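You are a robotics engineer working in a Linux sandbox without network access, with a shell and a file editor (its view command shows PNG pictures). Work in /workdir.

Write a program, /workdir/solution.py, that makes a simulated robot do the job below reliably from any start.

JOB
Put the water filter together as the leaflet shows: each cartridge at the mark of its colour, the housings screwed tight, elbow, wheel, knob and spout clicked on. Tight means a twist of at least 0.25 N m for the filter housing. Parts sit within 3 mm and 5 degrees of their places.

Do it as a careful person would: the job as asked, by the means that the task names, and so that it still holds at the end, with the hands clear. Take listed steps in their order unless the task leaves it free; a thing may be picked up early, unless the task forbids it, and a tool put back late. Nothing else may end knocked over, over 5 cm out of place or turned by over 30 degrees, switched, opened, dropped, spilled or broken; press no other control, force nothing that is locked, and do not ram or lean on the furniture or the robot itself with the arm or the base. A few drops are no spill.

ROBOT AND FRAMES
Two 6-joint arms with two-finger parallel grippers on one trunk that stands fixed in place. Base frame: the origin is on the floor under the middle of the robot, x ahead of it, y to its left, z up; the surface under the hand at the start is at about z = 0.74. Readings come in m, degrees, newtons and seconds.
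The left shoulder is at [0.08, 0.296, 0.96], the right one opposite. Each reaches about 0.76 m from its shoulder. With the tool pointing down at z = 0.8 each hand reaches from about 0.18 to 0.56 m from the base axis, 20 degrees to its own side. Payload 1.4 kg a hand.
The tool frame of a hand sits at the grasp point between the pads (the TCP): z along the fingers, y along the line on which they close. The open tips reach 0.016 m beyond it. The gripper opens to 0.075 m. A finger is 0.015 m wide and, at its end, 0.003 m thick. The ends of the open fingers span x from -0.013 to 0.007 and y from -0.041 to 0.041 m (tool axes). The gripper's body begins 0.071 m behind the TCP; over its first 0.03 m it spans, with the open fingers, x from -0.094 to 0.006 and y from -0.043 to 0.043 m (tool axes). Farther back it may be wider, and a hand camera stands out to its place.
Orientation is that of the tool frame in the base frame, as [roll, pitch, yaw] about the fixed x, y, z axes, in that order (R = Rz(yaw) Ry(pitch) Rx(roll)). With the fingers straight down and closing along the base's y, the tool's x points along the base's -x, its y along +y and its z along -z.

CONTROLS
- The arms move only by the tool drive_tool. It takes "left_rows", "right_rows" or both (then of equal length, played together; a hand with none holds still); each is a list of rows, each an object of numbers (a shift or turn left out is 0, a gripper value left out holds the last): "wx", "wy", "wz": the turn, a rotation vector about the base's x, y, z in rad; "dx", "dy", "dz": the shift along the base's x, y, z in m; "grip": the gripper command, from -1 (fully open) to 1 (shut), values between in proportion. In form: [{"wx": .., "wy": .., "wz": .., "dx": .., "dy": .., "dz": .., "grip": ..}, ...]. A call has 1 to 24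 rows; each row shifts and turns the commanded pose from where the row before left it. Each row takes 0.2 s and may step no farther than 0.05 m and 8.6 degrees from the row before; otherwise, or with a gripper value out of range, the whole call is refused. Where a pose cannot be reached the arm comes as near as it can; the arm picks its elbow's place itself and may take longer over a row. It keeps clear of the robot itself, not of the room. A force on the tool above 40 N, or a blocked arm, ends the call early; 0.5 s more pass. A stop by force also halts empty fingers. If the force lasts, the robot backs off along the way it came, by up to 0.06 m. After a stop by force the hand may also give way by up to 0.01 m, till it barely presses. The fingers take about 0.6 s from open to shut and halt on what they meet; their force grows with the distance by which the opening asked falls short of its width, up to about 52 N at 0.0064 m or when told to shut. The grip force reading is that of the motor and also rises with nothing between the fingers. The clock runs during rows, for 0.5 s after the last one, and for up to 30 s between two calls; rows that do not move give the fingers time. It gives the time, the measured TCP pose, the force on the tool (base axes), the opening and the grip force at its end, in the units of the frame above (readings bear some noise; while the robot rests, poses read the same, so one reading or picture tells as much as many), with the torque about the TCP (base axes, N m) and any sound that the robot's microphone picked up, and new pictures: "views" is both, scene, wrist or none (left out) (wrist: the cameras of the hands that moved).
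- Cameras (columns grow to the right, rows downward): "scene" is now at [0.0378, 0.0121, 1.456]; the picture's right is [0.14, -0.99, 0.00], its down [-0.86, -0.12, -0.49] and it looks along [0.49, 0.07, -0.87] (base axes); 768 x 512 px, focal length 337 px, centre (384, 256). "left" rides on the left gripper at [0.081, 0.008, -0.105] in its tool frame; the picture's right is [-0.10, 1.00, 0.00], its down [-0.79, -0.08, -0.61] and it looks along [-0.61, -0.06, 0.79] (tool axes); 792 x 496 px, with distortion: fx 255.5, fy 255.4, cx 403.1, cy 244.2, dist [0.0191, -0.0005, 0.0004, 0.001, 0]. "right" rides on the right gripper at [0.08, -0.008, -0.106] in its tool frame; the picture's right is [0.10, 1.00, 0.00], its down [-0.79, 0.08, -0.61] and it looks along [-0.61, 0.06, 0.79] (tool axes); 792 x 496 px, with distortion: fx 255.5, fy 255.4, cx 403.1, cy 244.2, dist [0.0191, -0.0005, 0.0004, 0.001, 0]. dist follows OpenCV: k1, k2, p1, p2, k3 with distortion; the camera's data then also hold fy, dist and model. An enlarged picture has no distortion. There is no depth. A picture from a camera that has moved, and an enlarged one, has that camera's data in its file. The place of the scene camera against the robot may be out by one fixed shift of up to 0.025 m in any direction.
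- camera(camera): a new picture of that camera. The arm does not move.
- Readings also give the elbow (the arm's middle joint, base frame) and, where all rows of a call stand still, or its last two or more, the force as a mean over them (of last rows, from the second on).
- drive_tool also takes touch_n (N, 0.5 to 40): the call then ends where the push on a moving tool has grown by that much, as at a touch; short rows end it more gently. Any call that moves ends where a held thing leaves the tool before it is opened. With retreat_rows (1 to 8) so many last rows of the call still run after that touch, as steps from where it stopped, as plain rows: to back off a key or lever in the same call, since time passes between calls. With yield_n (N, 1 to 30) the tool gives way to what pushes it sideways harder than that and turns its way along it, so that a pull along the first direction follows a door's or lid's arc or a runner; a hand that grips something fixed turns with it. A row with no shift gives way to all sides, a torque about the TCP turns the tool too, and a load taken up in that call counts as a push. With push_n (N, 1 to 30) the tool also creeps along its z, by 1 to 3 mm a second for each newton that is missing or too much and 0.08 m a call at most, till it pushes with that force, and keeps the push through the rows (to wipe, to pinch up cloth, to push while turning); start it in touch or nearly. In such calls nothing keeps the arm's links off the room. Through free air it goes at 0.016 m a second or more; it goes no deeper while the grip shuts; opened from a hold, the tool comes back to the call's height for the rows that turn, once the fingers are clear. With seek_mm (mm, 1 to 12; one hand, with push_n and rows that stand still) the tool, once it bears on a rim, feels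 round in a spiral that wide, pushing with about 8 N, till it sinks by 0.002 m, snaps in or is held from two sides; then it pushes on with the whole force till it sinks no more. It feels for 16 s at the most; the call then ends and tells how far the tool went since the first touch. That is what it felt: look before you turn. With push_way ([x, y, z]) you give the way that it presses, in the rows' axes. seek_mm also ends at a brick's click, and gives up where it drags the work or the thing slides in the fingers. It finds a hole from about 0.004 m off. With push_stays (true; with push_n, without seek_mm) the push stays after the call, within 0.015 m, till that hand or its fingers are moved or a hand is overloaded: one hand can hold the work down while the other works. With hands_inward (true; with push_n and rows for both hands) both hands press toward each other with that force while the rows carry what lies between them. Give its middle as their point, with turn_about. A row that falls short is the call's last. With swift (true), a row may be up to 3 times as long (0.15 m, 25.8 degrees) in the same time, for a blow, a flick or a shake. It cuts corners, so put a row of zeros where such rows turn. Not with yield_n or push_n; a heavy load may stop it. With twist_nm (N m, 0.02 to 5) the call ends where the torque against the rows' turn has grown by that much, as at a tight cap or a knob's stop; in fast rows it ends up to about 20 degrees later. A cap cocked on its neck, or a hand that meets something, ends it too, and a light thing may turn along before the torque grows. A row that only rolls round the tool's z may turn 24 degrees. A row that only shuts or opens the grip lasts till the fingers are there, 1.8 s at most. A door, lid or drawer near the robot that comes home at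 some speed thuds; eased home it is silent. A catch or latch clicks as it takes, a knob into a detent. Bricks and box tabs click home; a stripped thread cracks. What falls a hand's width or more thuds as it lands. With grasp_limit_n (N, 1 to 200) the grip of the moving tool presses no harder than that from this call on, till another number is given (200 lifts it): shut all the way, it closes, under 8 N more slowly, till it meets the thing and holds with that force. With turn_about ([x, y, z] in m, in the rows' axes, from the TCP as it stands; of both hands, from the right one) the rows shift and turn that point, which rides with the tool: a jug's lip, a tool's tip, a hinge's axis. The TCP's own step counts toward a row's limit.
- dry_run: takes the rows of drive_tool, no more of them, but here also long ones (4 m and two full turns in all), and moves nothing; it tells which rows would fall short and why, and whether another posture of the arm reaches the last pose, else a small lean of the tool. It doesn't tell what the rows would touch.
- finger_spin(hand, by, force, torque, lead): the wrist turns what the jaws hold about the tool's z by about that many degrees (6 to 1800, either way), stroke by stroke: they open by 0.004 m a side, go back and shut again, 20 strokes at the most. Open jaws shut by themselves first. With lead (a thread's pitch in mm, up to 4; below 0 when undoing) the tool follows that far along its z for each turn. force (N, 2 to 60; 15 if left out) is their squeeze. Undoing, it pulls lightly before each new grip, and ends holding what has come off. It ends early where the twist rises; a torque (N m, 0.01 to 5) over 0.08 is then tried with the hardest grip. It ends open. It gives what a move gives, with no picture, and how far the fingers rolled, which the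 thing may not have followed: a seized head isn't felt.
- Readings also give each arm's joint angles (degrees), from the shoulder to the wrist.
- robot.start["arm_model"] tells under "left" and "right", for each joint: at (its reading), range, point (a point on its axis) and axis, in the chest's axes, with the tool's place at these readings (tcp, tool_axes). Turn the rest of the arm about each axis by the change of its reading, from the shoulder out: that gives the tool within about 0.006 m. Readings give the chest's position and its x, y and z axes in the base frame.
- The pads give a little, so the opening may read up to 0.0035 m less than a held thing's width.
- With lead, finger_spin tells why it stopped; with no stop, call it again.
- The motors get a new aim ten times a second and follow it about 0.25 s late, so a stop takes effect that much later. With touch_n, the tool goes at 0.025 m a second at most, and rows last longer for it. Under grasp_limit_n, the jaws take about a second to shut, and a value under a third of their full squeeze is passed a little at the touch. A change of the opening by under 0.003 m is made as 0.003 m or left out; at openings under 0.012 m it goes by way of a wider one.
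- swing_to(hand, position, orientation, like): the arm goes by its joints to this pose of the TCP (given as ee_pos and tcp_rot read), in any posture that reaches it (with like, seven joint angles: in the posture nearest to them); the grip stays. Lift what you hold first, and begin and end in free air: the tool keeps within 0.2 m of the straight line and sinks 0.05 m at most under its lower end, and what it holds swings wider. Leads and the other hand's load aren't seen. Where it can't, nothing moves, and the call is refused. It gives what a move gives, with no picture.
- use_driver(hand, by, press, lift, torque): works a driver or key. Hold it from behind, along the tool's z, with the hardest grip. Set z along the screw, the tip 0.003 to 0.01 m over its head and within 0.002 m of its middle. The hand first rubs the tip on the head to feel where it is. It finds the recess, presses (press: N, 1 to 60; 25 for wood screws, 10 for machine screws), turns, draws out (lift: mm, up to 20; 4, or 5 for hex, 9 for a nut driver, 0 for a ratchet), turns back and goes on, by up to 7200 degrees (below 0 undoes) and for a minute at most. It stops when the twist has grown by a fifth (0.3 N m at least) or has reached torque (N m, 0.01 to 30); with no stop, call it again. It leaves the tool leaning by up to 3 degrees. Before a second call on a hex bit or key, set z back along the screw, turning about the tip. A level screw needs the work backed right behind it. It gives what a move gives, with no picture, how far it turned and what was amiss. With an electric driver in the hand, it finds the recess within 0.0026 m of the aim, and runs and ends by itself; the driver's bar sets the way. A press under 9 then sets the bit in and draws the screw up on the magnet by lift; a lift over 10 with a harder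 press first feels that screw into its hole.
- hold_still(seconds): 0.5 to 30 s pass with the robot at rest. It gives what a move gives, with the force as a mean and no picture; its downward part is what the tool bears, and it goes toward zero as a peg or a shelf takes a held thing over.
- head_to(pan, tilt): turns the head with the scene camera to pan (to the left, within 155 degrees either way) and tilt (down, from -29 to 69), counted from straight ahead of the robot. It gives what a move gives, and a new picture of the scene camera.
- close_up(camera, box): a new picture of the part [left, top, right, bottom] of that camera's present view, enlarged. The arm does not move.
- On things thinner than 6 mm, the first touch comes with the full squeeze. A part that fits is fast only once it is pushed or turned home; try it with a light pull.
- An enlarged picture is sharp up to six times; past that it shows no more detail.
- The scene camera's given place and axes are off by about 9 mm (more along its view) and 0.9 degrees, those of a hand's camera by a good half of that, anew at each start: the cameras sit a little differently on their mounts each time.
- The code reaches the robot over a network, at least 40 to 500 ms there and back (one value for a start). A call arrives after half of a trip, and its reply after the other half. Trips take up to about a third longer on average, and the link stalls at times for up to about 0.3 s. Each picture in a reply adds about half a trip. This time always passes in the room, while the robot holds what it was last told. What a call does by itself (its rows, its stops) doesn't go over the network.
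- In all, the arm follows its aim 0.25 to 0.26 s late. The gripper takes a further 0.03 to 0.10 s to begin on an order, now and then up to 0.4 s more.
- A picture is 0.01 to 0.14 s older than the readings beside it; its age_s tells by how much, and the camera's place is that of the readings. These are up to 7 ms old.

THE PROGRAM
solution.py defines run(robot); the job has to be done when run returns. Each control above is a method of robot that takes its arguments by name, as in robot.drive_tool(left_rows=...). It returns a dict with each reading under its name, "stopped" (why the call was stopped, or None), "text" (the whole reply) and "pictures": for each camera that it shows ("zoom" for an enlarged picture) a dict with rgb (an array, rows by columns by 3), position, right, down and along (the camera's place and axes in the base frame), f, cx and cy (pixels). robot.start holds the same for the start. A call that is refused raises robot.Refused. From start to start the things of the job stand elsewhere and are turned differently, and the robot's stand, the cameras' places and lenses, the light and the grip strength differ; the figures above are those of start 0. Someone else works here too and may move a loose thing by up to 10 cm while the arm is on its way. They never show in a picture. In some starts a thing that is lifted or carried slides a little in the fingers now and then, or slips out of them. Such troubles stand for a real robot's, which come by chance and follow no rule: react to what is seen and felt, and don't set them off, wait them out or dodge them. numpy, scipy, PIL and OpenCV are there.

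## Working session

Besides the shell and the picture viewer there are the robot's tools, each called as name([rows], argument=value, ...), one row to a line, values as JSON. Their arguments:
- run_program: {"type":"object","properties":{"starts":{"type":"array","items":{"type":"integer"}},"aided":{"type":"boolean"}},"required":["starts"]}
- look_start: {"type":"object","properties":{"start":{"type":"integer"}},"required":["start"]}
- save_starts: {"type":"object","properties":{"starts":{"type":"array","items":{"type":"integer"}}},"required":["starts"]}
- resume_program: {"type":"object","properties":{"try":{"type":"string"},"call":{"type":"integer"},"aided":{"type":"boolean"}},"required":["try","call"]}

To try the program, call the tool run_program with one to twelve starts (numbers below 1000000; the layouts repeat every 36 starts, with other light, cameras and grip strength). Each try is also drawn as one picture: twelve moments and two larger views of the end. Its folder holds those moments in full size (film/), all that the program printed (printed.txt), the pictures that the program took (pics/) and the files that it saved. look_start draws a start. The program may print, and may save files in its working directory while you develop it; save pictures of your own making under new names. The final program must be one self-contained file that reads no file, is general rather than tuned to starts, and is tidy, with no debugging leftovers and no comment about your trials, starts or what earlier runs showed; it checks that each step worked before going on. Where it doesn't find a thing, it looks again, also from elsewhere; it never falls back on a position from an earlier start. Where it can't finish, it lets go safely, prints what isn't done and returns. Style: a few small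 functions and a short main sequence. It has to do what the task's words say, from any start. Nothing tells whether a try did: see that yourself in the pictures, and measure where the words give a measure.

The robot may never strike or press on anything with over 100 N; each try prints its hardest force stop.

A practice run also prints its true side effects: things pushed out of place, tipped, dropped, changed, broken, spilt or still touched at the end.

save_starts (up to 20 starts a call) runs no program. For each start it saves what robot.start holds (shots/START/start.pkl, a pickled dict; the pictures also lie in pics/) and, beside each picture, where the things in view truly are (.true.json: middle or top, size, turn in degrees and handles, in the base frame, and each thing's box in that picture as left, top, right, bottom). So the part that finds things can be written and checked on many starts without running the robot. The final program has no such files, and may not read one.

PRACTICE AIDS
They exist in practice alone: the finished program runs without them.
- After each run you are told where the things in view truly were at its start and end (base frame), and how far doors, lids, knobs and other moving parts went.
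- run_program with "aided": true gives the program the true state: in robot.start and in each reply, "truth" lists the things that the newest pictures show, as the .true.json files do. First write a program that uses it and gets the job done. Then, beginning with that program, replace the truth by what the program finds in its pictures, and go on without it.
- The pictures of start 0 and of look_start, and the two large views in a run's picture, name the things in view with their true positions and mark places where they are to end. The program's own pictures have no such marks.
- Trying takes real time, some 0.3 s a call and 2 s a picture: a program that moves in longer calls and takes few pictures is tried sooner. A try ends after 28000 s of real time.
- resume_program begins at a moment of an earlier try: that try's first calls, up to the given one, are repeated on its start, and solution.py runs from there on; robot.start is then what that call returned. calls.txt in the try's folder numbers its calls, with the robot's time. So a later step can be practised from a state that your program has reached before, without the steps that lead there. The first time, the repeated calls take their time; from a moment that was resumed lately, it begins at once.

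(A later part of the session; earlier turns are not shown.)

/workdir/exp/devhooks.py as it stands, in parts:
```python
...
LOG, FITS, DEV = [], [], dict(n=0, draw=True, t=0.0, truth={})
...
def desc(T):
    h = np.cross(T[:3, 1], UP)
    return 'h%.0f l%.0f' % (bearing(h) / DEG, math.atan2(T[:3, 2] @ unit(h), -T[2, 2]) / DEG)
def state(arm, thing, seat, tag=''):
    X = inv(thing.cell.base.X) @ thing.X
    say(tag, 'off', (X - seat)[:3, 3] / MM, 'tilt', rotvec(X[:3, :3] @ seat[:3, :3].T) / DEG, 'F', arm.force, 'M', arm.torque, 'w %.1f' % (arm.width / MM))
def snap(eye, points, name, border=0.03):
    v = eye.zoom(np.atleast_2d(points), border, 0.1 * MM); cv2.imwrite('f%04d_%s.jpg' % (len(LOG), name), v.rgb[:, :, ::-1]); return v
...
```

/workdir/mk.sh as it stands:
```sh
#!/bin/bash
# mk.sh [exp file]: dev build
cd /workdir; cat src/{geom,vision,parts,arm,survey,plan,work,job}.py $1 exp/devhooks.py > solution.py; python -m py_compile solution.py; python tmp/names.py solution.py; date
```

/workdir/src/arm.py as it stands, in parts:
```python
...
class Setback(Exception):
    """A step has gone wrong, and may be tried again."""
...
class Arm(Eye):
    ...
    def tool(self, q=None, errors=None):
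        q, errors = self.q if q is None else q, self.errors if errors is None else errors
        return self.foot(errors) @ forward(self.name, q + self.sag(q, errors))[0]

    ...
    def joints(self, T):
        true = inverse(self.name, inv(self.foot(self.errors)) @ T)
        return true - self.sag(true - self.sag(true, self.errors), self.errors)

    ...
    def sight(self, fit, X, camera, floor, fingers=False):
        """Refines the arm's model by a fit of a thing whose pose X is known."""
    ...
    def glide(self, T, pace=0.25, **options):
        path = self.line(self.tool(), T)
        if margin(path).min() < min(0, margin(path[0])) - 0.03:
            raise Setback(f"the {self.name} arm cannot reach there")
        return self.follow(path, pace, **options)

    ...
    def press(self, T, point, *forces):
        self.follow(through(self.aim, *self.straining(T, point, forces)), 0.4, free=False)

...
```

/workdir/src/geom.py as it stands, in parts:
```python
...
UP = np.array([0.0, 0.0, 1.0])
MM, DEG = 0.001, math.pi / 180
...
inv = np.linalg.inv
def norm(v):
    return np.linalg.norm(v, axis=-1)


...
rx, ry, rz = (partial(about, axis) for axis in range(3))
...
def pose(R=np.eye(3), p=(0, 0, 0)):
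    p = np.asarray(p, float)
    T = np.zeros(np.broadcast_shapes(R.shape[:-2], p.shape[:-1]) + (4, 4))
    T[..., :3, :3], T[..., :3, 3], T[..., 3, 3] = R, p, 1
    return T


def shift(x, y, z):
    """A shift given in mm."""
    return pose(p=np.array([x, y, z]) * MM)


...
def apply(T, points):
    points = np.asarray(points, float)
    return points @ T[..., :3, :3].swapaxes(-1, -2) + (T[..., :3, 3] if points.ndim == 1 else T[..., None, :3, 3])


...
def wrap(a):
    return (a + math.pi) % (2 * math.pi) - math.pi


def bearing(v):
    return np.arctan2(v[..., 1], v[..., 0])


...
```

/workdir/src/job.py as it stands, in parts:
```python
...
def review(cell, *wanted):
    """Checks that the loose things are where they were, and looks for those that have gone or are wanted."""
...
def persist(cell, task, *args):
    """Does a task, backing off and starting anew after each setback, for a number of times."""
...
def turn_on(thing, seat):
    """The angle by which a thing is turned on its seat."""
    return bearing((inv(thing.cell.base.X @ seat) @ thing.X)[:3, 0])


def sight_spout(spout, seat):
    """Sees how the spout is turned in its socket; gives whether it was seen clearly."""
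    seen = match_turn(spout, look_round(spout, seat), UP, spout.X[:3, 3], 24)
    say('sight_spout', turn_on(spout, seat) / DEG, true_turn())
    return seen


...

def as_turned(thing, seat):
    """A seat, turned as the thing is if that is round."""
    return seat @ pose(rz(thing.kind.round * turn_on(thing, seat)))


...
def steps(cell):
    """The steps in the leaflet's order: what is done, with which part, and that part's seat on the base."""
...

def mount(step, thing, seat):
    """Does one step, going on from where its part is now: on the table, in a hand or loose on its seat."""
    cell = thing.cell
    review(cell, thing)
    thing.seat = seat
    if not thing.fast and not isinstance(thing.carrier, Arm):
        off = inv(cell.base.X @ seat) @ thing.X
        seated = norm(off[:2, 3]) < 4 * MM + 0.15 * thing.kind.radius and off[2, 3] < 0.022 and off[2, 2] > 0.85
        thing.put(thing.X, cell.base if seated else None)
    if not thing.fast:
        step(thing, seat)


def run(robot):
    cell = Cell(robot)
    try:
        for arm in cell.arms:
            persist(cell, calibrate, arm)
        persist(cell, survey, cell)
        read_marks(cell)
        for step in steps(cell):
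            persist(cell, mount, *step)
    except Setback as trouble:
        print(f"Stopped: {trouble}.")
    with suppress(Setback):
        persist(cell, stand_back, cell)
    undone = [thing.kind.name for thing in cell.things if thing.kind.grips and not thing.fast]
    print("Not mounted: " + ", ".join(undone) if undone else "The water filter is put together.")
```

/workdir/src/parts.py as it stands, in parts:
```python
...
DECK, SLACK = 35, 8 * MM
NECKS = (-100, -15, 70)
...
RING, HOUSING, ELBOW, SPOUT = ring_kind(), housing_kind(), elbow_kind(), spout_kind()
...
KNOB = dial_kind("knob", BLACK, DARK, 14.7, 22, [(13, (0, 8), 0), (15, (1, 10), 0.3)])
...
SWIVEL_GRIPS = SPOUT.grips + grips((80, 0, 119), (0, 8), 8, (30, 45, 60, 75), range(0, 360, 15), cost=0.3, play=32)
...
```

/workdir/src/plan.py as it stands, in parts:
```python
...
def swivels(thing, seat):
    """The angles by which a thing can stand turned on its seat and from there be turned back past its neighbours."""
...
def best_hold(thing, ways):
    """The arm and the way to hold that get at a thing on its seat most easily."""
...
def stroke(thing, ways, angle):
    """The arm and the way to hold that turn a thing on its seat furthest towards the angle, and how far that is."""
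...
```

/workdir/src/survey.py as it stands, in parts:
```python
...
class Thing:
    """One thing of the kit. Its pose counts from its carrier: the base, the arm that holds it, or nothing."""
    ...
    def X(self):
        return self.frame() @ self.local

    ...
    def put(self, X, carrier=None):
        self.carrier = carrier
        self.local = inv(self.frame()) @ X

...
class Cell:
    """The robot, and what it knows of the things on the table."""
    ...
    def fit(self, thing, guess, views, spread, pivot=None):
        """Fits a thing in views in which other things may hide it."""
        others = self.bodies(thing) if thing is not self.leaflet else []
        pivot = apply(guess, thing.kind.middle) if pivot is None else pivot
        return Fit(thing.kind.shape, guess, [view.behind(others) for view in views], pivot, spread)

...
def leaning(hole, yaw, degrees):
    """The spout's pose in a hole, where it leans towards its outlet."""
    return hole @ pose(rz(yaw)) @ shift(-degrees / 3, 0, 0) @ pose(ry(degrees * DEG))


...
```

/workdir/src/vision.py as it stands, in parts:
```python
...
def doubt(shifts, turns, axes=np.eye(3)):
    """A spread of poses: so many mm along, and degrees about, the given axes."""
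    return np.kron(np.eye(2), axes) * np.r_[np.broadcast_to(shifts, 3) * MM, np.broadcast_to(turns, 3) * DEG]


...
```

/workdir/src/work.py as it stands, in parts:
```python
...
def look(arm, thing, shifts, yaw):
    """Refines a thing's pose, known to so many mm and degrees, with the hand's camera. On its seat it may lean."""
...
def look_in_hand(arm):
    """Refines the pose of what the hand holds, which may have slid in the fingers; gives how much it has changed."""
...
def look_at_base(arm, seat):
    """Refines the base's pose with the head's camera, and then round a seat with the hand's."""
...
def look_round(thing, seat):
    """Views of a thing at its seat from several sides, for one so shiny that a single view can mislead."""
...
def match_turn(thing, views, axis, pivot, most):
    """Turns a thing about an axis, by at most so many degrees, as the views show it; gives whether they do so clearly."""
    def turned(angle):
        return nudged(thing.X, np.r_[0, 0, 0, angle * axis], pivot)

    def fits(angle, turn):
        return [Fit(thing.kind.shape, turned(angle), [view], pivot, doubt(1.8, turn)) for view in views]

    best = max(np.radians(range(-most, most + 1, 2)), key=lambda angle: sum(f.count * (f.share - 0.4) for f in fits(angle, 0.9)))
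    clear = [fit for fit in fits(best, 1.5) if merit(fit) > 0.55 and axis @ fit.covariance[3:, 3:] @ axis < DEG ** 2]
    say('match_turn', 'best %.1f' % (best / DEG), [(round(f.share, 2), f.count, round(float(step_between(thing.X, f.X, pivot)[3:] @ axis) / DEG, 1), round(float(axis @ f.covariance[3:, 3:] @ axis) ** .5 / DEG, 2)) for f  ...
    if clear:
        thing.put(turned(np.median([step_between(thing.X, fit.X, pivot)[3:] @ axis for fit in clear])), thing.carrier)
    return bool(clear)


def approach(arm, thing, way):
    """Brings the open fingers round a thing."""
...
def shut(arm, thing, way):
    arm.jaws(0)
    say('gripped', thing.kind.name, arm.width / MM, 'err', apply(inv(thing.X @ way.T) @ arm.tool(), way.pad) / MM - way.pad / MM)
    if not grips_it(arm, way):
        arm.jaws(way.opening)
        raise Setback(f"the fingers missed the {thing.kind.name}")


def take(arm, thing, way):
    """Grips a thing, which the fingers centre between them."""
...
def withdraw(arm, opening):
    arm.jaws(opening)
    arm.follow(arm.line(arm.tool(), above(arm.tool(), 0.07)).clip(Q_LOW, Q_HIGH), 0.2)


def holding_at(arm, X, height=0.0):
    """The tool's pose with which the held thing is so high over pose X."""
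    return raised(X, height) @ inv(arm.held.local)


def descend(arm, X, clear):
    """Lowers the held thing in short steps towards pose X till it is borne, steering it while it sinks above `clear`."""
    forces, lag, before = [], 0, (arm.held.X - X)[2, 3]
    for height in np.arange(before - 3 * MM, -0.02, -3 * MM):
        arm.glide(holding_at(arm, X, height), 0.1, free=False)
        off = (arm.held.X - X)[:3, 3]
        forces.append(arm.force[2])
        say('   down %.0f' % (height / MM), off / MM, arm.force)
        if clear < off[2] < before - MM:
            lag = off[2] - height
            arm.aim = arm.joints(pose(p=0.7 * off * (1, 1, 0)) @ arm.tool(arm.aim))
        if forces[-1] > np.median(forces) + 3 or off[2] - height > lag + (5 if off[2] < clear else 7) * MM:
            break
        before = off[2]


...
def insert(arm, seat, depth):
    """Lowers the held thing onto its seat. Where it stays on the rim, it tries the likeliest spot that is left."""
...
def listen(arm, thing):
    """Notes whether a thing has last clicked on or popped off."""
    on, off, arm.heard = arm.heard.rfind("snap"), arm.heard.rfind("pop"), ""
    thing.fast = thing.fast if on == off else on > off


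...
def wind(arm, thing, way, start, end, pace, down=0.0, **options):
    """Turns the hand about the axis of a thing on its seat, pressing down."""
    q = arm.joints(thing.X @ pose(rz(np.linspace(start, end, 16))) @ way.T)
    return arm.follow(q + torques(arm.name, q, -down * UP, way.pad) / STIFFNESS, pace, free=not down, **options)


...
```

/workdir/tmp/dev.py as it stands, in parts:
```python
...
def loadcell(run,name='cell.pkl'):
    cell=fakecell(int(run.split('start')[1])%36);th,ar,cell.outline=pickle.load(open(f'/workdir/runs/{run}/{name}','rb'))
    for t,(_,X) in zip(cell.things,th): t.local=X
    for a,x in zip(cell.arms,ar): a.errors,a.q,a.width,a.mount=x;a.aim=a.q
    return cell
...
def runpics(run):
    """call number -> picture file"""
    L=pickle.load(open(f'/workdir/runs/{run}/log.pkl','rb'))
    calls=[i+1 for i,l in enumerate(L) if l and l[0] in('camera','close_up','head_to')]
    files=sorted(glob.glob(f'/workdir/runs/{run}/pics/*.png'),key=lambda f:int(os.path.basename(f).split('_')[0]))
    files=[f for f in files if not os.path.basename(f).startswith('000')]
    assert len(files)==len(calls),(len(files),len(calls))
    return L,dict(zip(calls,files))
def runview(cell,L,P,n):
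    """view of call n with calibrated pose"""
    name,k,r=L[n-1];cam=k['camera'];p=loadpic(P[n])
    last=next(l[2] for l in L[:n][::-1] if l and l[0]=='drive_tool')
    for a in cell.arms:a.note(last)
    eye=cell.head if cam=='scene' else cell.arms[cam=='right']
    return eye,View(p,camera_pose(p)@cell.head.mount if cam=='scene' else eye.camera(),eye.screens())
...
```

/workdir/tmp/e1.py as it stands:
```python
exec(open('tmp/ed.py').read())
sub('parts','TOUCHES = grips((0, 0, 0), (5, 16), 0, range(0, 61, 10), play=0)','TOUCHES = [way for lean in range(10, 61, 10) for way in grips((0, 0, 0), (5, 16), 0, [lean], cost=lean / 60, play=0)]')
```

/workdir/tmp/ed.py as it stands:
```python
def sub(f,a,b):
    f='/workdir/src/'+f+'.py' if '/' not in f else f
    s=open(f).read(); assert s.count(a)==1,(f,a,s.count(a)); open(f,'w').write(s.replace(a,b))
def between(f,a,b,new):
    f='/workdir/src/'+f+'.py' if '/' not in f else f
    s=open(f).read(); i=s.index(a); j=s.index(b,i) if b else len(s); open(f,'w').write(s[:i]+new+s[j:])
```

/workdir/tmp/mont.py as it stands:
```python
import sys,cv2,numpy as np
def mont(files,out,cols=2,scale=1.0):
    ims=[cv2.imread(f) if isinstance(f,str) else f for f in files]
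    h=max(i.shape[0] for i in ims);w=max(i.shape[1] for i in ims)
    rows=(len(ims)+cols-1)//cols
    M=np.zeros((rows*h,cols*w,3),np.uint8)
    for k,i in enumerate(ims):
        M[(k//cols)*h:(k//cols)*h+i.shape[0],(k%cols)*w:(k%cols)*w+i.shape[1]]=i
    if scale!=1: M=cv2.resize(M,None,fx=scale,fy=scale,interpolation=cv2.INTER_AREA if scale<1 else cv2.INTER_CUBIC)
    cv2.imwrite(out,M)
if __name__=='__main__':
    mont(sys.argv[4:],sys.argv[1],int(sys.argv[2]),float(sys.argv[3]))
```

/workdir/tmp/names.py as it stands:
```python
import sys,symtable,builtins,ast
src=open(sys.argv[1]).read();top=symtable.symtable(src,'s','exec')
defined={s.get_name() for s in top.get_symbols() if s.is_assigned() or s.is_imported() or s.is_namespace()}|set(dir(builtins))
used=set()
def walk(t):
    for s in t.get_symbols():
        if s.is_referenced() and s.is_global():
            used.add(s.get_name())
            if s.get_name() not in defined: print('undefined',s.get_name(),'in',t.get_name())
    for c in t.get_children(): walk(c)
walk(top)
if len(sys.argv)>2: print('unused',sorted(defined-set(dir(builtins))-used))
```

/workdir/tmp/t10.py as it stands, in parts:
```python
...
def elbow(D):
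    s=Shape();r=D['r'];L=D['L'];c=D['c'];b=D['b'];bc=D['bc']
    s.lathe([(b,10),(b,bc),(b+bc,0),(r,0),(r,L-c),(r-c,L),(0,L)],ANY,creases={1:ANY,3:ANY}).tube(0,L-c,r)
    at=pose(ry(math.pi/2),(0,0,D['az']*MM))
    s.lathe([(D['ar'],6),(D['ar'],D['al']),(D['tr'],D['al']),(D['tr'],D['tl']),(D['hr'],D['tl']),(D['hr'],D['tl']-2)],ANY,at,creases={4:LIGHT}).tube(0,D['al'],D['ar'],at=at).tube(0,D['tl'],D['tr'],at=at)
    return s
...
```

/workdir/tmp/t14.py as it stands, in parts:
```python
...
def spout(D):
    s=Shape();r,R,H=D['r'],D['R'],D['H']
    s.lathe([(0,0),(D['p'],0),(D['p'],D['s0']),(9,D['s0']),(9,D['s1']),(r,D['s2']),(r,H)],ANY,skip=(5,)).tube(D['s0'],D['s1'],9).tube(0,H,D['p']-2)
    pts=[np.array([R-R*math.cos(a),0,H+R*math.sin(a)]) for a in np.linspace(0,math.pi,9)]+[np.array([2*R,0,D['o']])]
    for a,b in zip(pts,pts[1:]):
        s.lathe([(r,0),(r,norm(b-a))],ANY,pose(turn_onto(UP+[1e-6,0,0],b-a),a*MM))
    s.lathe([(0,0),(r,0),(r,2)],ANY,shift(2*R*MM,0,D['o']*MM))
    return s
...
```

```bash
cd /workdir && cat tmp/t103.py && sed -n 1,200p tmp/dev.py && grep -n "class Fit" -A62 src/vision.py
```

```text
import sys
sys.path.insert(0,'/workdir/tmp')
from dev import *
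run=sys.argv[1];ck=int(sys.argv[2]);name=sys.argv[3];cell=ckcell(run,ck);L,P=runpics(run)
thing=getattr(cell,name);seat=[s for f,t,s in steps(cell) if t is thing][0];thing.local,thing.carrier=seat,cell.base
fs=[]
for n in range(int(sys.argv[4]),int(sys.argv[5])):
    if n not in P or L[n-1][0]=='head_to': continue
    eye,v=runview(cell,L,P,n);c=apply(thing.X,thing.kind.corners)
    if v.shows(c).mean()<.8: continue
    f=cell.fit(thing,thing.X,[v],doubt(3,(1,1,8)),thing.X[:3,3])
    if f.count<20: continue
    print(n,eye.name,round(f.share,2),f.count,step_between(thing.X,f.X,thing.X[:3,3])/np.repeat((MM,DEG),3),np.sqrt(f.covariance[5,5])/DEG)
    im=draw(v,thing.kind.shape,f.X);uv=v.pixels(c);m=(uv.min(0)+uv.max(0))/2;r=np.ptp(uv,axis=0).max()*.8
    im=cv2.resize(cv2.getRectSubPix(im,(int(2*r),int(2*r)),tuple(m)),(300,300));cv2.putText(im,str(n),(5,20),0,.7,(0,255,255),2)
    fs.append('/workdir/tmp/o%d.png'%len(fs));cv2.imwrite(fs[-1],im)
mont(fs,'/workdir/tmp/m.png',5,1.0)
import json,pickle,glob,sys,time,os
for f in ('geom','vision','parts','arm','survey','plan','work','job'):
    if os.path.exists(f'/workdir/src/{f}.py'): exec(compile(open(f'/workdir/src/{f}.py').read(),f,'exec'))
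sys.path.insert(0,'/workdir/tmp')
from mont import mont
np.set_printoptions(precision=2,suppress=True,linewidth=200)
def loadpic(f):
    p=json.load(open(f.replace('.png','.json')));p['rgb']=cv2.imread(f)[:,:,::-1].copy();return p
def loadview(f):
    p=loadpic(f);return View(p,camera_pose(p))
def draw(view,shape,X,im=None,k=1):
    t=Trace(view,shape,X,X[:3,3],gap=5)
    if im is None:
        im=view.rgb[:,:,::-1].copy()
        if k!=1: im=cv2.resize(im,None,fx=k,fy=k,interpolation=cv2.INTER_CUBIC)
    o,c=t.match(2)
    for uv,oo,cc in zip(t.uv,o,c):
        cv2.circle(im,tuple((((uv+0.5)*k-0.5)*8).round().astype(int)),8,(0,255,0) if abs(oo)<1.3 and cc>.3 else (0,0,255),-1,cv2.LINE_AA,3)
    return im
from scipy.spatial import cKDTree
def bundle(maker,D,keys,views,Xs,iters=8,spread=doubt(8,2.5),reaches=None,guess=None,sig=2.0):
    D=dict(D);Xs=list(Xs);guess=guess or list(Xs)
    for it in range(iters):
        reach=(reaches or [12,10,8,6,4,3,2,2,2,2,2,2])[it]
        S=maker(D);Ss=[maker({**D,k:D[k]+0.01}) for k in keys]
        H=np.eye(len(keys))/sig**2;g=np.zeros(len(keys));keep=[];res=[]
        for i,v in enumerate(views):
            piv=Xs[i][:3,3]
            t=Trace(v,S,Xs[i],piv);o,c=t.match(reach)
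            Jd=np.zeros((len(o),len(keys)))
            for j,s in enumerate(Ss):
                t2=Trace(v,s,Xs[i],piv)
                d,ix=cKDTree(np.c_[t2.points,t2.normal*1e-3]).query(np.c_[t.points,t.normal*1e-3])
                Jd[:,j]=np.where(d<1e-4,((t2.uv[ix]-t.uv)*t.normal).sum(1)/0.01,0)
            w=c/(1+(o/(0.5*reach))**2)**2
            P=np.linalg.inv(spread@spread.T)
            A=t.J.T@(t.J*w[:,None])+P;Bm=t.J.T@(Jd*w[:,None]);b=t.J.T@(w*o)-P@step_between(guess[i],Xs[i],piv)
            Ai=np.linalg.inv(A)
            H+=Jd.T@(Jd*w[:,None])-Bm.T@Ai@Bm;g+=Jd.T@(w*o)-Bm.T@Ai@b
            keep.append((Ai,Bm,b,piv));res.append(np.mean((abs(o)<1)&(c>.3)))
        dd=np.linalg.solve(H,g)
        for j,k in enumerate(keys):D[k]+=dd[j]
        for i,(Ai,Bm,b,piv) in enumerate(keep): Xs[i]=nudged(Xs[i],Ai@(b-Bm@dd),piv)
    sd=np.sqrt(np.diag(np.linalg.inv(H)))
    print('share',np.array(res));print(', '.join('%s=%.2f(%.2f)'%(k,D[k],s) for k,s in zip(keys,sd)))
    return D,Xs
class Fake:
    def __init__(s,n): s.start=pickle.load(open(f'/workdir/shots/{n}/start.pkl','rb'))
def fakecell(n,run=None):
    cell=Cell(Fake(n))
    if run:
        th,ar=pickle.load(open(f'/workdir/runs/{run}/cell.pkl','rb'))[:2]
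        for t,(_,X) in zip(cell.things,th): t.local=X
    for arm in cell.arms:
        arm.q=arm.aim=arm.joints(pose(tool_axes(1.4*SIDE[arm.name]),(0.12,0.58*SIDE[arm.name],1.0)))
    return cell

def truthcell(n):
    cell=fakecell(n);th={}
    for c in ('scene','left','right'):
        for t in json.load(open(f'/workdir/shots/{n}/pics/000_{c}.true.json'))['things']: th[(t['name'],tuple(t['centre']))]=t
    names={'filter base':[cell.base],'sealing ring':list(cell.rings),'sediment cartridge':cell.cartridges[:1],'carbon cartridge':cell.cartridges[1:2],'mineral cartridge':cell.cartridges[2:],
      'filter housing':list(cell.housings),'inlet elbow':[cell.elbow],'month wheel':[cell.wheel],'flow knob':[cell.knob],'swan neck spout':[cell.spout],'seal rest':[cell.rest],'spout block':[cell.block],'water filter leaflet':[cell.leaflet]}
    for (name,c),t in th.items():
        x=names[name].pop(0);k=x.kind;yaw=t['yaw']*DEG;c=np.array(c)
        if k is SPOUT:
            d=rz(yaw-math.pi/2)[:,0];x.local=pose(rz(yaw-math.pi/2),(c-0.0415*d)*[1,1,0]+UP*TABLE)@shift(-1.3,0,4)@pose(ry(4*DEG));continue
        if k is LEAFLET: x.local=pose(rz(yaw),c*[1,1,0]+UP*TABLE)@shift(0,-96,0);continue
        if t['tilt']>45 and k is ELBOW:
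            lie=k.lies[1];assert lie[2,1]<-.9;R=rz(yaw+math.pi)
        elif t['tilt']>45:
            lie=k.lies[1];R=rz(yaw-bearing(lie[:3,2]))
        else: lie=k.lies[0];R=rz(yaw)
        x.local=pose(R,c*[1,1,0]+UP*(TABLE+(0.014 if k is RING else 0)))@lie
    if cell.block.local is None and cell.spout.local is not None: cell.block.local=pose(p=cell.spout.X[:3,3]*[1,1,0]+UP*TABLE)
    if cell.leaflet.local is None: cell.leaflet.local=pose(rz(-math.pi/2),cell.base.X[:3,3]+[0.17,0,0])
    cell.outline=ConvexHull([(0.21,0.74),(0.21,-0.57),(0.93,0.74),(0.93,-0.57)]).equations
    return cell

def loadcell(run,name='cell.pkl'):
    cell=fakecell(int(run.split('start')[1])%36);th,ar,cell.outline=pickle.load(open(f'/workdir/runs/{run}/{name}','rb'))
    for t,(_,X) in zip(cell.things,th): t.local=X
    for a,x in zip(cell.arms,ar): a.errors,a.q,a.width,a.mount=x;a.aim=a.q
    return cell
def desc(T):
    h = np.cross(T[:3, 1], UP)
    return 'h%.0f l%.0f' % (bearing(h) / DEG, math.atan2(T[:3, 2] @ unit(h), -T[2, 2]) / DEG)
import re
def runpics(run):
    """call number -> picture file"""
    L=pickle.load(open(f'/workdir/runs/{run}/log.pkl','rb'))
    calls=[i+1 for i,l in enumerate(L) if l and l[0] in('camera','close_up','head_to')]
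    files=sorted(glob.glob(f'/workdir/runs/{run}/pics/*.png'),key=lambda f:int(os.path.basename(f).split('_')[0]))
    files=[f for f in files if not os.path.basename(f).startswith('000')]
    assert len(files)==len(calls),(len(files),len(calls))
    return L,dict(zip(calls,files))
def runview(cell,L,P,n):
    """view of call n with calibrated pose"""
    name,k,r=L[n-1];cam=k['camera'];p=loadpic(P[n])
    last=next(l[2] for l in L[:n][::-1] if l and l[0]=='drive_tool')
    for a in cell.arms:a.note(last)
    eye=cell.head if cam=='scene' else cell.arms[cam=='right']
    return eye,View(p,camera_pose(p)@cell.head.mount if cam=='scene' else eye.camera(),eye.screens())
def ckcell(run,i):
    st=pickle.load(open(f'/workdir/runs/{run}/ck%02d.pkl'%i,'rb'));cell=fakecell(int(run.split('start')[1])%36)
    cell.outline=st['outline'];cell.head.mount=st['head'][0]
    for a,x in zip(cell.arms,st['arms']): a.errors,a.sightings,a.aim,a.mount=x[:4];a.q=a.aim;a.picture={**x[4],'rgb':np.zeros(x[4]['rgb'],np.uint8)}
    for t,(l,o) in zip(cell.things,st['things']): t.local,t.carrier=l,cell.base if o else None
    return cell
303:class Fit:
304-    """The pose X of a shape that lays its edges on those in the views, near the guess within the spread.
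305-
306-    Its share is the part of the edge points that found an edge in the first view.
307-    """
308-
309-    def __init__(self, shape, guess, views, pivot, spread, rough=True):
310-        self.X, self.pivot, self.share, self.count = guess, pivot, 0.0, 0
311-        self.covariance = spread @ spread.T
312-        prior = np.diag([0.0] * 6 + [1 / (0.1 * MM) ** 2])
313-        prior[:6, :6] = inv(self.covariance)
314-        X, step = guess, np.zeros(7)
315-        for reach in (8, 5, 3, 2, 2):
316-            traces = [Trace(view, shape, X, pivot) for view in views]
317-            if len(traces[0].uv) < 12:
318-                return
319-            if reach == 8 and rough:
320-                X = nudged(X, search(traces[0], spread)[0], pivot)
321-                continue
322-            offset, clear = np.concatenate([t.match(reach) for t in traces], axis=1)
323-            # The seventh unknown is by how much all edges lie further out than drawn.
324-            J = np.vstack([np.c_[t.J, t.view.f[0] / norm(t.points - t.view.eye)] for t in traces])
325-            away, step[:6] = np.r_[step_between(guess, X, pivot), 0], 0
326-            for tolerance in (0.6 * reach, 0.4 * reach, 0.3 * reach):
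327-                weight = 0.3 * clear / (1 + ((offset - J @ step) / tolerance) ** 2) ** 2
328-                covariance = inv(J.T @ (J * weight[:, None]) + prior)
329-                step = covariance @ (J.T @ (weight * offset) - prior @ away)
330-            X = nudged(X, step[:6], pivot)
331-        self.X, self.covariance, self.count = X, covariance[:6, :6], len(traces[0].uv)
332-        met = (np.abs(offset - J @ step) < np.hypot(1.3, 0.35 * MM * J[:, 6])) & (clear > 0.3)
333-        self.share = float(met[:self.count].mean())
```

```bash
cd /workdir && cat > tmp/t107.py <<'E'
import sys
sys.path.insert(0,'/workdir/tmp')
from dev import *
say=lambda *a:None
true_turn=lambda:''
import dev
dev.say=lambda *a:print('   ',*a);dev.true_turn=lambda:''
for run,a,b,close,true in (('038_start449',210,222,227,-7),('038_start437',208,221,226,6.5),('038_start435',201,213,218,-7),('038_start453',190,202,206,7.5),('038_start433',204,216,221,-7)):
    cell=loadcell(run);L,P=runpics(run);thing=cell.elbow;cell.spout.local=None
    seat=shift(-170, 28, DECK) @ pose(rz(math.pi))
    views=[runview(cell,L,P,n) for n in range(a,b) if n in P and L[n-1][1]['camera']!='scene']
    views=[v for e,v in views][:3]
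    e,cv=runview(cell,L,P,close)
    print(run,true,len(views))
    for guess in (true-14,true-7,true,true+7,true+14):
        thing.local,thing.carrier=seat@pose(rz(guess*DEG)),cell.base
        f=cell.fit(thing,thing.X,[cv],doubt((2,2,1),(1,1,8)),thing.X[:3,3])
        y=bearing((inv(cell.base.X@seat)@f.X)[:3,0])/DEG
        ok=match_turn(thing,views,UP,thing.X[:3,3],24)
        print('  guess',guess,'far',ok,round(turn_on(thing,seat)/DEG,1),'close',round(y,1),round(f.share,2),round(f.covariance[5,5]**.5/DEG,2))
E
python tmp/t107.py 2>&1 | cut -c1-200
```

```text
038_start449 -7 3
    match_turn best 14.0 [(0.91, 88, 14.2, 1.08), (0.98, 94, 14.5, 0.64), (0.9, 52, 14.0, 1.45)] 
  guess -21 far True -6.5 close -7.7 0.98 1.01
    match_turn best 6.0 [(0.91, 88, 6.3, 1.05), (0.99, 93, 7.1, 0.67), (0.9, 51, 6.0, 1.45)] 
  guess -14 far True -6.9 close -7.4 0.99 1.0
    match_turn best 0.0 [(0.91, 88, 0.2, 1.08), (0.98, 94, 0.4, 0.64), (0.92, 52, -0.0, 1.45)] 
  guess -7 far True -6.6 close -7.2 0.99 1.0
    match_turn best -8.0 [(0.9, 88, -7.7, 1.05), (0.99, 93, -6.9, 0.67), (0.9, 51, -8.0, 1.46)] 
  guess 0 far True -6.9 close -5.4 0.99 0.93
    match_turn best -14.0 [(0.91, 88, -13.8, 1.08), (0.98, 94, -13.5, 0.64), (0.92, 52, -14.0, 1.45)] 
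  guess 7 far True -6.5 close -6.3 0.99 1.02
038_start437 6.5 3
    match_turn best 14.0 [(0.87, 85, 14.3, 0.97), (0.91, 91, 13.7, 0.65), (0.91, 80, 13.9, 1.12)] 
  guess -7.5 far True 6.5 close 6.4 0.93 0.33
    match_turn best 8.0 [(0.9, 84, 7.9, 0.97), (0.92, 91, 7.1, 0.65), (0.91, 79, 7.7, 1.15)] 
  guess -0.5 far True 7.0 close 6.4 0.93 0.33
    match_turn best 0.0 [(0.87, 85, 0.3, 0.97), (0.91, 91, -0.3, 0.65), (0.91, 80, -0.1, 1.12)] 
  guess 6.5 far True 6.5 close 6.4 0.93 0.33
    match_turn best -6.0 [(0.9, 84, -6.1, 0.98), (0.91, 91, -6.9, 0.65), (0.91, 79, -6.3, 1.15)] 
  guess 13.5 far True 7.0 close 6.4 0.93 0.33
    match_turn best -12.0 [(0.86, 84, -12.4, 1.03), (0.92, 91, -13.5, 0.68), (0.91, 79, -12.5, 1.18)] 
  guess 20.5 far True 7.0 close 6.5 0.93 0.33
038_start435 -7 3
    match_turn best 14.0 [(0.95, 84, 14.1, 1.03), (0.93, 86, 14.1, 1.06), (0.92, 72, 13.9, 1.02)] 
  guess -21 far False -21.0 close -7.2 0.94 0.67
    match_turn best 8.0 [(0.93, 87, 7.8, 1.01), (0.92, 86, 7.8, 1.1), (0.9, 72, 7.6, 0.99)] 
  guess -14 far True -6.4 close -7.1 0.95 0.66
    match_turn best 0.0 [(0.95, 84, 0.1, 1.03), (0.93, 86, 0.1, 1.06), (0.92, 72, -0.1, 1.02)] 
  guess -7 far False -7.0 close -7.0 0.94 0.65
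    match_turn best -6.0 [(0.93, 87, -6.2, 1.02), (0.92, 86, -6.2, 1.1), (0.9, 72, -6.4, 0.99)] 
  guess 0 far True -6.4 close -6.9 0.94 0.64
    match_turn best -14.0 [(0.95, 84, -13.9, 1.03), (0.93, 86, -13.9, 1.06), (0.92, 72, -14.1, 1.02)] 
  guess 7 far False 7.0 close -6.8 0.94 0.64
038_start453 7.5 3
    match_turn best 14.0 [(1.0, 90, 13.8, 1.1), (0.95, 94, 13.8, 1.31), (0.81, 83, 14.1, 0.65)] 
  guess -6.5 far True 7.6 close 7.3 0.95 0.79
    match_turn best 8.0 [(1.0, 90, 7.5, 1.1), (0.96, 93, 7.6, 1.33), (0.8, 85, 7.4, 0.64)] 
  guess 0.5 far True 7.9 close 7.5 0.95 0.79
    match_turn best 0.0 [(1.0, 90, -0.2, 1.1), (0.95, 94, -0.2, 1.3), (0.78, 83, 0.0, 0.67)] 
  guess 7.5 far True 7.5 close 7.6 0.97 0.77
    match_turn best -6.0 [(1.0, 90, -6.5, 1.1), (0.96, 93, -6.4, 1.33), (0.8, 85, -6.6, 0.64)] 
  guess 14.5 far True 7.9 close 7.8 0.98 0.76
    match_turn best -14.0 [(1.0, 90, -14.2, 1.1), (0.95, 94, -14.2, 1.3), (0.78, 83, -14.0, 0.66)] 
  guess 21.5 far True 7.5 close 7.9 0.98 0.76
038_start433 -7 3
    match_turn best 14.0 [(1.0, 88, 13.8, 1.11), (0.95, 88, 14.4, 0.87), (0.93, 87, 14.0, 1.09)] 
  guess -21 far True -6.6 close -7.8 0.99 0.66
    match_turn best 8.0 [(1.0, 86, 7.6, 1.11), (0.95, 88, 7.8, 0.81), (0.93, 87, 7.7, 1.1)] 
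  guess -14 far True -6.2 close -7.7 0.99 0.66
    match_turn best 0.0 [(1.0, 88, -0.2, 1.11), (0.95, 88, 0.4, 0.87), (0.93, 87, 0.0, 1.09)] 
  guess -7 far True -6.6 close -7.6 0.99 0.67
    match_turn best -6.0 [(1.0, 86, -6.4, 1.1), (0.95, 88, -6.2, 0.81), (0.93, 87, -6.3, 1.1)] 
  guess 0 far True -6.2 close -7.5 0.98 0.69
    match_turn best -14.0 [(1.0, 88, -14.2, 1.11), (0.95, 88, -13.6, 0.87), (0.93, 87, -14.0, 1.09)] 
  guess 7 far True -6.6 close -7.4 0.99 0.69
```

```bash
cd /workdir && cp -r src src_bak9 && cat > tmp/edit1.py <<'E'
exec(open('tmp/ed.py').read())
sub('work', '''    forces, lag, before = [], 0, (arm.held.X - X)[2, 3]
    for height in np.arange(before - 3 * MM, -0.02, -3 * MM):
        arm.glide(holding_at(arm, X, height), 0.1, free=False)
        off = (arm.held.X - X)[:3, 3]
        forces.append(arm.force[2])
        say('   down %.0f' % (height / MM), off / MM, arm.force)
        if clear < off[2] < before - MM:
            lag = off[2] - height
            arm.aim = arm.joints(pose(p=0.7 * off * (1, 1, 0)) @ arm.tool(arm.aim))
''', '''    forces, before = [], (arm.held.X - X)[2, 3]
    for height in np.arange(before - 3 * MM, -0.02, -3 * MM):
        arm.glide(holding_at(arm, X, height), 0.1, free=False)
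        off = (arm.held.X - X)[:3, 3]
        say('   down %.0f' % (height / MM), off / MM, arm.force)
        if not forces or clear < off[2] < before - MM:
            lag = off[2] - height
            arm.aim = arm.joints(pose(p=0.7 * off * (1, 1, 0)) @ arm.tool(arm.aim))
        forces.append(arm.force[2])
''')
sub('work', "axis @ fit.covariance[3:, 3:] @ axis < DEG ** 2]", "axis @ fit.covariance[3:, 3:] @ axis < (1.2 * DEG) ** 2]")
between('job', 'def sight_spout(', 'def as_turned(', '''def sight(thing, seat):
    """Sees how a part is turned on its seat; gives whether it was seen clearly."""
    seen = match_turn(thing, look_round(thing, seat), UP, thing.X[:3, 3], 24)
    say('sight', thing.kind.name, seen, turn_on(thing, seat) / DEG, true_turn())
    return seen


def swivel(spout, seat):
    """Turns the spout in its socket till one more hold can set it right; gives the arm and the way for that."""
    for _ in range(7):
        spout.local = leaning(seat, turn_on(spout, seat), 0 if spout.fast else 2)
        if not sight(spout, seat):
            raise Setback("the spout is not in its socket")
        yaw, angles = turn_on(spout, seat), swivels(spout, seat)
        nearest = angles[(np.abs(wrap(angles - yaw)) + 0.01 * np.abs(angles)).argmin()]
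        wrong = nearest + wrap(yaw - nearest)
        if abs(wrong) < 12 * DEG or spout.fast:
            with suppress(Setback):
                return stroke(spout, SPOUT.grips, -wrong)[:2]
        spout.local = seat @ pose(rz(wrong))
        arm, way, angle = stroke(spout, SWIVEL_GRIPS, -wrong - math.copysign(2 * DEG, wrong))
        say('swivel', wrong / DEG, arm.name, desc(spout.X @ way.T), way.at / MM, angle / DEG)
        spout.local = leaning(seat, wrong, 2)
        approach(arm, spout, way)
        shut(arm, spout, way)
        spout.local = seat @ pose(rz(wrong))
        wind(arm, spout, way, 0, angle, 0.5)
        spout.local = seat @ pose(rz(wrong + angle))
        withdraw(arm, way.opening)
    raise Setback("the spout does not turn")


def loosen(arm, thing, seat):
    """Twists and rocks a held part that has clicked on askew till it pops off, and eases it up."""
    X, sense = thing.X, -np.sign(turn_on(thing, seat))
    for effort in range(1, 9):
        rock = (thing.kind is SPOUT) * 0.7 * effort * (-1) ** effort * arm.tool()[:3, 1]
        arm.press(holding_at(arm, X @ pose(rz(sense * effort * 1.5 * DEG))), arm.way.pad, 3 * UP + rock)
        listen(arm, thing)
        state(arm, thing, seat, 'loosen %d' % effort)
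        if not thing.fast:
            arm.glide(holding_at(arm, pose(thing.X[:3, :3], X[:3, 3]), 4 * MM), free=False)
            state(arm, thing, seat, 'loose')
            return
    raise Setback(f"the {thing.kind.name} does not come loose")


def take_again(thing, seat):
    """Grips a part that stands on its seat, and sets it straight; gives the arm."""
    arm, way = swivel(thing, seat) if thing.kind is SPOUT else best_hold(thing, thing.kind.grips)
    say('press grip', arm.name, desc(thing.X @ way.T), way.at / MM)
    take(arm, thing, way)
    if thing.fast:
        loosen(arm, thing, seat)
    look_at_base(arm, seat)
    look_in_hand(arm)
    say('taken again', turn_on(thing, seat) / DEG, true_turn())
    for _ in range(3):
        if thing.kind is SPOUT:
            sight(thing, seat)
        if thing.kind is ELBOW:
            look(arm, thing, (1, 1, 1), 6)
            say('elbow seen', turn_on(thing, seat) / DEG, true_turn())
        straight = thing.kind.round or abs(turn_on(thing, seat)) < 2 * DEG
        arm.glide(holding_at(arm, arm.cell.base.X @ as_turned(thing, seat), (thing.X - arm.cell.base.X @ seat)[2, 3]), free=False)
        say('set straight', turn_on(thing, seat) / DEG, true_turn())
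        if straight:
            break
    return arm


''')
between('job', 'def mount(', 'def run(', '''def sits_right(thing):
    return thing.fast and (thing.kind.round or abs(turn_on(thing, thing.seat)) < 3.5 * DEG)


def mount(step, thing, seat):
    """Does one step, going on from where its part is now: on the table, in a hand or on its seat."""
    cell = thing.cell
    review(cell, thing)
    thing.seat = seat
    if not thing.fast and not isinstance(thing.carrier, Arm):
        off = inv(cell.base.X @ seat) @ thing.X
        seated = norm(off[:2, 3]) < 4 * MM + 0.15 * thing.kind.radius and off[2, 3] < 0.022 and off[2, 2] > 0.85
        thing.put(thing.X, cell.base if seated else None)
    if not sits_right(thing):
        step(thing, seat)
    if not thing.kind.round:
        sight(thing, seat)
    if not sits_right(thing):
        raise Setback(f"the {thing.kind.name} has clicked on askew")


''')
sub('job', 'if thing.kind.grips and not thing.fast]', 'if thing.kind.grips and not sits_right(thing)]')
E
python tmp/edit1.py && cat tmp/ed.py && diff src_bak9/job.py src/job.py | head -150; cat exp/tail.py exp/full.py
```

```text
def sub(f,a,b):
    f='/workdir/src/'+f+'.py' if '/' not in f else f
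    s=open(f).read(); assert s.count(a)==1,(f,a,s.count(a)); open(f,'w').write(s.replace(a,b))
def between(f,a,b,new):
    f='/workdir/src/'+f+'.py' if '/' not in f else f
    s=open(f).read(); i=s.index(a); j=s.index(b,i) if b else len(s); open(f,'w').write(s[:i]+new+s[j:])
284,287c284,287
< def sight_spout(spout, seat):
<     """Sees how the spout is turned in its socket; gives whether it was seen clearly."""
<     seen = match_turn(spout, look_round(spout, seat), UP, spout.X[:3, 3], 24)
<     say('sight_spout', turn_on(spout, seat) / DEG, true_turn())
---
> def sight(thing, seat):
>     """Sees how a part is turned on its seat; gives whether it was seen clearly."""
>     seen = match_turn(thing, look_round(thing, seat), UP, thing.X[:3, 3], 24)
>     say('sight', thing.kind.name, seen, turn_on(thing, seat) / DEG, true_turn())
292c292
<     """Turns the spout, loose in its socket, till one more hold can set it right; gives the arm and the way for that."""
---
>     """Turns the spout in its socket till one more hold can set it right; gives the arm and the way for that."""
294,295c294,295
<         spout.local = leaning(seat, turn_on(spout, seat), 2)
<         if not sight_spout(spout, seat):
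---
>         spout.local = leaning(seat, turn_on(spout, seat), 0 if spout.fast else 2)
>         if not sight(spout, seat):
300c300
<         if abs(wrong) < 12 * DEG:
---
>         if abs(wrong) < 12 * DEG or spout.fast:
315a316,330
> def loosen(arm, thing, seat):
>     """Twists and rocks a held part that has clicked on askew till it pops off, and eases it up."""
>     X, sense = thing.X, -np.sign(turn_on(thing, seat))
>     for effort in range(1, 9):
>         rock = (thing.kind is SPOUT) * 0.7 * effort * (-1) ** effort * arm.tool()[:3, 1]
>         arm.press(holding_at(arm, X @ pose(rz(sense * effort * 1.5 * DEG))), arm.way.pad, 3 * UP + rock)
>         listen(arm, thing)
>         state(arm, thing, seat, 'loosen %d' % effort)
>         if not thing.fast:
>             arm.glide(holding_at(arm, pose(thing.X[:3, :3], X[:3, 3]), 4 * MM), free=False)
>             state(arm, thing, seat, 'loose')
>             return
>     raise Setback(f"the {thing.kind.name} does not come loose")
> 
> 
317c332
<     """Grips a part that stands loosely on its seat, and sets it straight; gives the arm."""
---
>     """Grips a part that stands on its seat, and sets it straight; gives the arm."""
320a336,337
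>     if thing.fast:
>         loosen(arm, thing, seat)
324,327c341,351
<     if thing.kind is SPOUT:
<         sight_spout(thing, seat)
<     arm.glide(holding_at(arm, arm.cell.base.X @ as_turned(thing, seat)), free=False)
<     say('set straight', turn_on(thing, seat) / DEG, true_turn())
---
>     for _ in range(3):
>         if thing.kind is SPOUT:
>             sight(thing, seat)
>         if thing.kind is ELBOW:
>             look(arm, thing, (1, 1, 1), 6)
>             say('elbow seen', turn_on(thing, seat) / DEG, true_turn())
>         straight = thing.kind.round or abs(turn_on(thing, seat)) < 2 * DEG
>         arm.glide(holding_at(arm, arm.cell.base.X @ as_turned(thing, seat), (thing.X - arm.cell.base.X @ seat)[2, 3]), free=False)
>         say('set straight', turn_on(thing, seat) / DEG, true_turn())
>         if straight:
>             break
377a402,405
> def sits_right(thing):
>     return thing.fast and (thing.kind.round or abs(turn_on(thing, thing.seat)) < 3.5 * DEG)
> 
> 
379c407
<     """Does one step, going on from where its part is now: on the table, in a hand or loose on its seat."""
---
>     """Does one step, going on from where its part is now: on the table, in a hand or on its seat."""
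387c415
<     if not thing.fast:
---
>     if not sits_right(thing):
388a417,420
>     if not thing.kind.round:
>         sight(thing, seat)
>     if not sits_right(thing):
>         raise Setback(f"the {thing.kind.name} has clicked on askew")
404c436
<     undone = [thing.kind.name for thing in cell.things if thing.kind.grips and not thing.fast]
---
>     undone = [thing.kind.name for thing in cell.things if thing.kind.grips and not sits_right(thing)]


def run(robot):
    cell = Cell(robot)
    DEV['draw'] = False
    for arm in cell.arms:
        persist(cell, calibrate, arm)
    persist(cell, survey, cell)
    DEV['draw'] = True
    plan = steps(cell)
    for kind, seat in [(HOUSING, shift(x, 0, DECK + 4)) for x in NECKS] + [(KNOB, shift(160, -28, DECK))]:
        ghost = Thing(cell, kind)
        ghost.local, ghost.carrier, ghost.fast = seat, cell.base, True
        cell.things.append(ghost)
    for i in (9, 12):
        say('=== STEP', i, plan[i][1].kind.name)
        try:
            persist(cell, mount, *plan[i])
        except Setback as trouble:
            print(f"Stopped: {trouble}.")
    persist(cell, stand_back, cell)
    snap(cell.head, apply(cell.base.X, lattice((-.2, .2), (-.06, .06), (0, .2))), 'end')
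    print(cell.elbow.fast, cell.spout.fast, true_turn(), 'setbacks', DEV.get('setbacks', 0))
    pickle.dump(([(t.local, t.carrier is not None) for t in cell.things], cell.head.mount), open('tail.pkl', 'wb'))


def run(robot):
    cell, todo, first = resume(robot)
    try:
        if cell is None:
            cell = Cell(robot)
            DEV['draw'] = False
            for arm in cell.arms:
                persist(cell, calibrate, arm)
            persist(cell, survey, cell)
            read_marks(cell)
            DEV['draw'] = True
            todo = [(i, cell.things.index(s[1])) for i, s in enumerate(steps(cell))]
        plan = steps(cell)
        for i, j in todo[first:]:
            checkpoint(cell, todo, i)
            say('=== STEP', i, cell.things[j].kind.name)
            persist(cell, mount, plan[i][0], cell.things[j], plan[i][2])
    except Setback as trouble:
        print(f"Stopped: {trouble}.")
    with suppress(Setback):
        persist(cell, stand_back, cell)
    undone = [thing.kind.name for thing in cell.things if thing.kind.grips and not thing.fast]
    print("Not mounted: " + ", ".join(undone) if undone else "The water filter is put together.", 'setbacks', DEV.get('setbacks', 0))
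    if cell.base.local is not None:
        snap(cell.head, apply(cell.base.X, lattice((-.2, .2), (-.06, .06), (0, .2))), 'end')
```

```bash
cd /workdir && cat > exp/twist.py <<'E'


def truth(cell, thing):
    snap(cell.head, apply(cell.base.X @ thing.seat, thing.kind.corners), 'truth')
    return true_turn()


def run(robot):
    cell = Cell(robot)
    DEV['draw'] = False
    for arm in cell.arms:
        persist(cell, calibrate, arm)
    persist(cell, survey, cell)
    DEV['draw'] = True
    plan = steps(cell)
    for kind, seat in [(HOUSING, shift(x, 0, DECK + 4)) for x in NECKS] + [(KNOB, shift(160, -28, DECK))]:
        ghost = Thing(cell, kind)
        ghost.local, ghost.carrier, ghost.fast = seat, cell.base, True
        cell.things.append(ghost)
    sign = 1 if int(robot.start['right_ee_pos'][0] * 1e4) % 2 else -1
    for i in (9, 12):
        step, thing, seat = plan[i]
        say('=== STEP', i, thing.kind.name)
        try:
            persist(cell, mount, step, thing, seat @ pose(rz(sign * 6 * DEG)))
            say('ASKEW', turn_on(thing, seat) / DEG, truth(cell, thing))
            persist(cell, mount, step, thing, seat)
            say('END', thing.fast, turn_on(thing, seat) / DEG, truth(cell, thing))
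        except Setback as trouble:
            print(f"Stopped: {trouble}.")
            persist(cell, stand_back, cell)
    print(cell.elbow.fast, cell.spout.fast, true_turn(), 'setbacks', DEV.get('setbacks', 0))
E
sed -i 's/and not thing.fast\]/and not sits_right(thing)]/' exp/full.py && ./mk.sh exp/twist.py
```

```text
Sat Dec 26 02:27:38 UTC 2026
```

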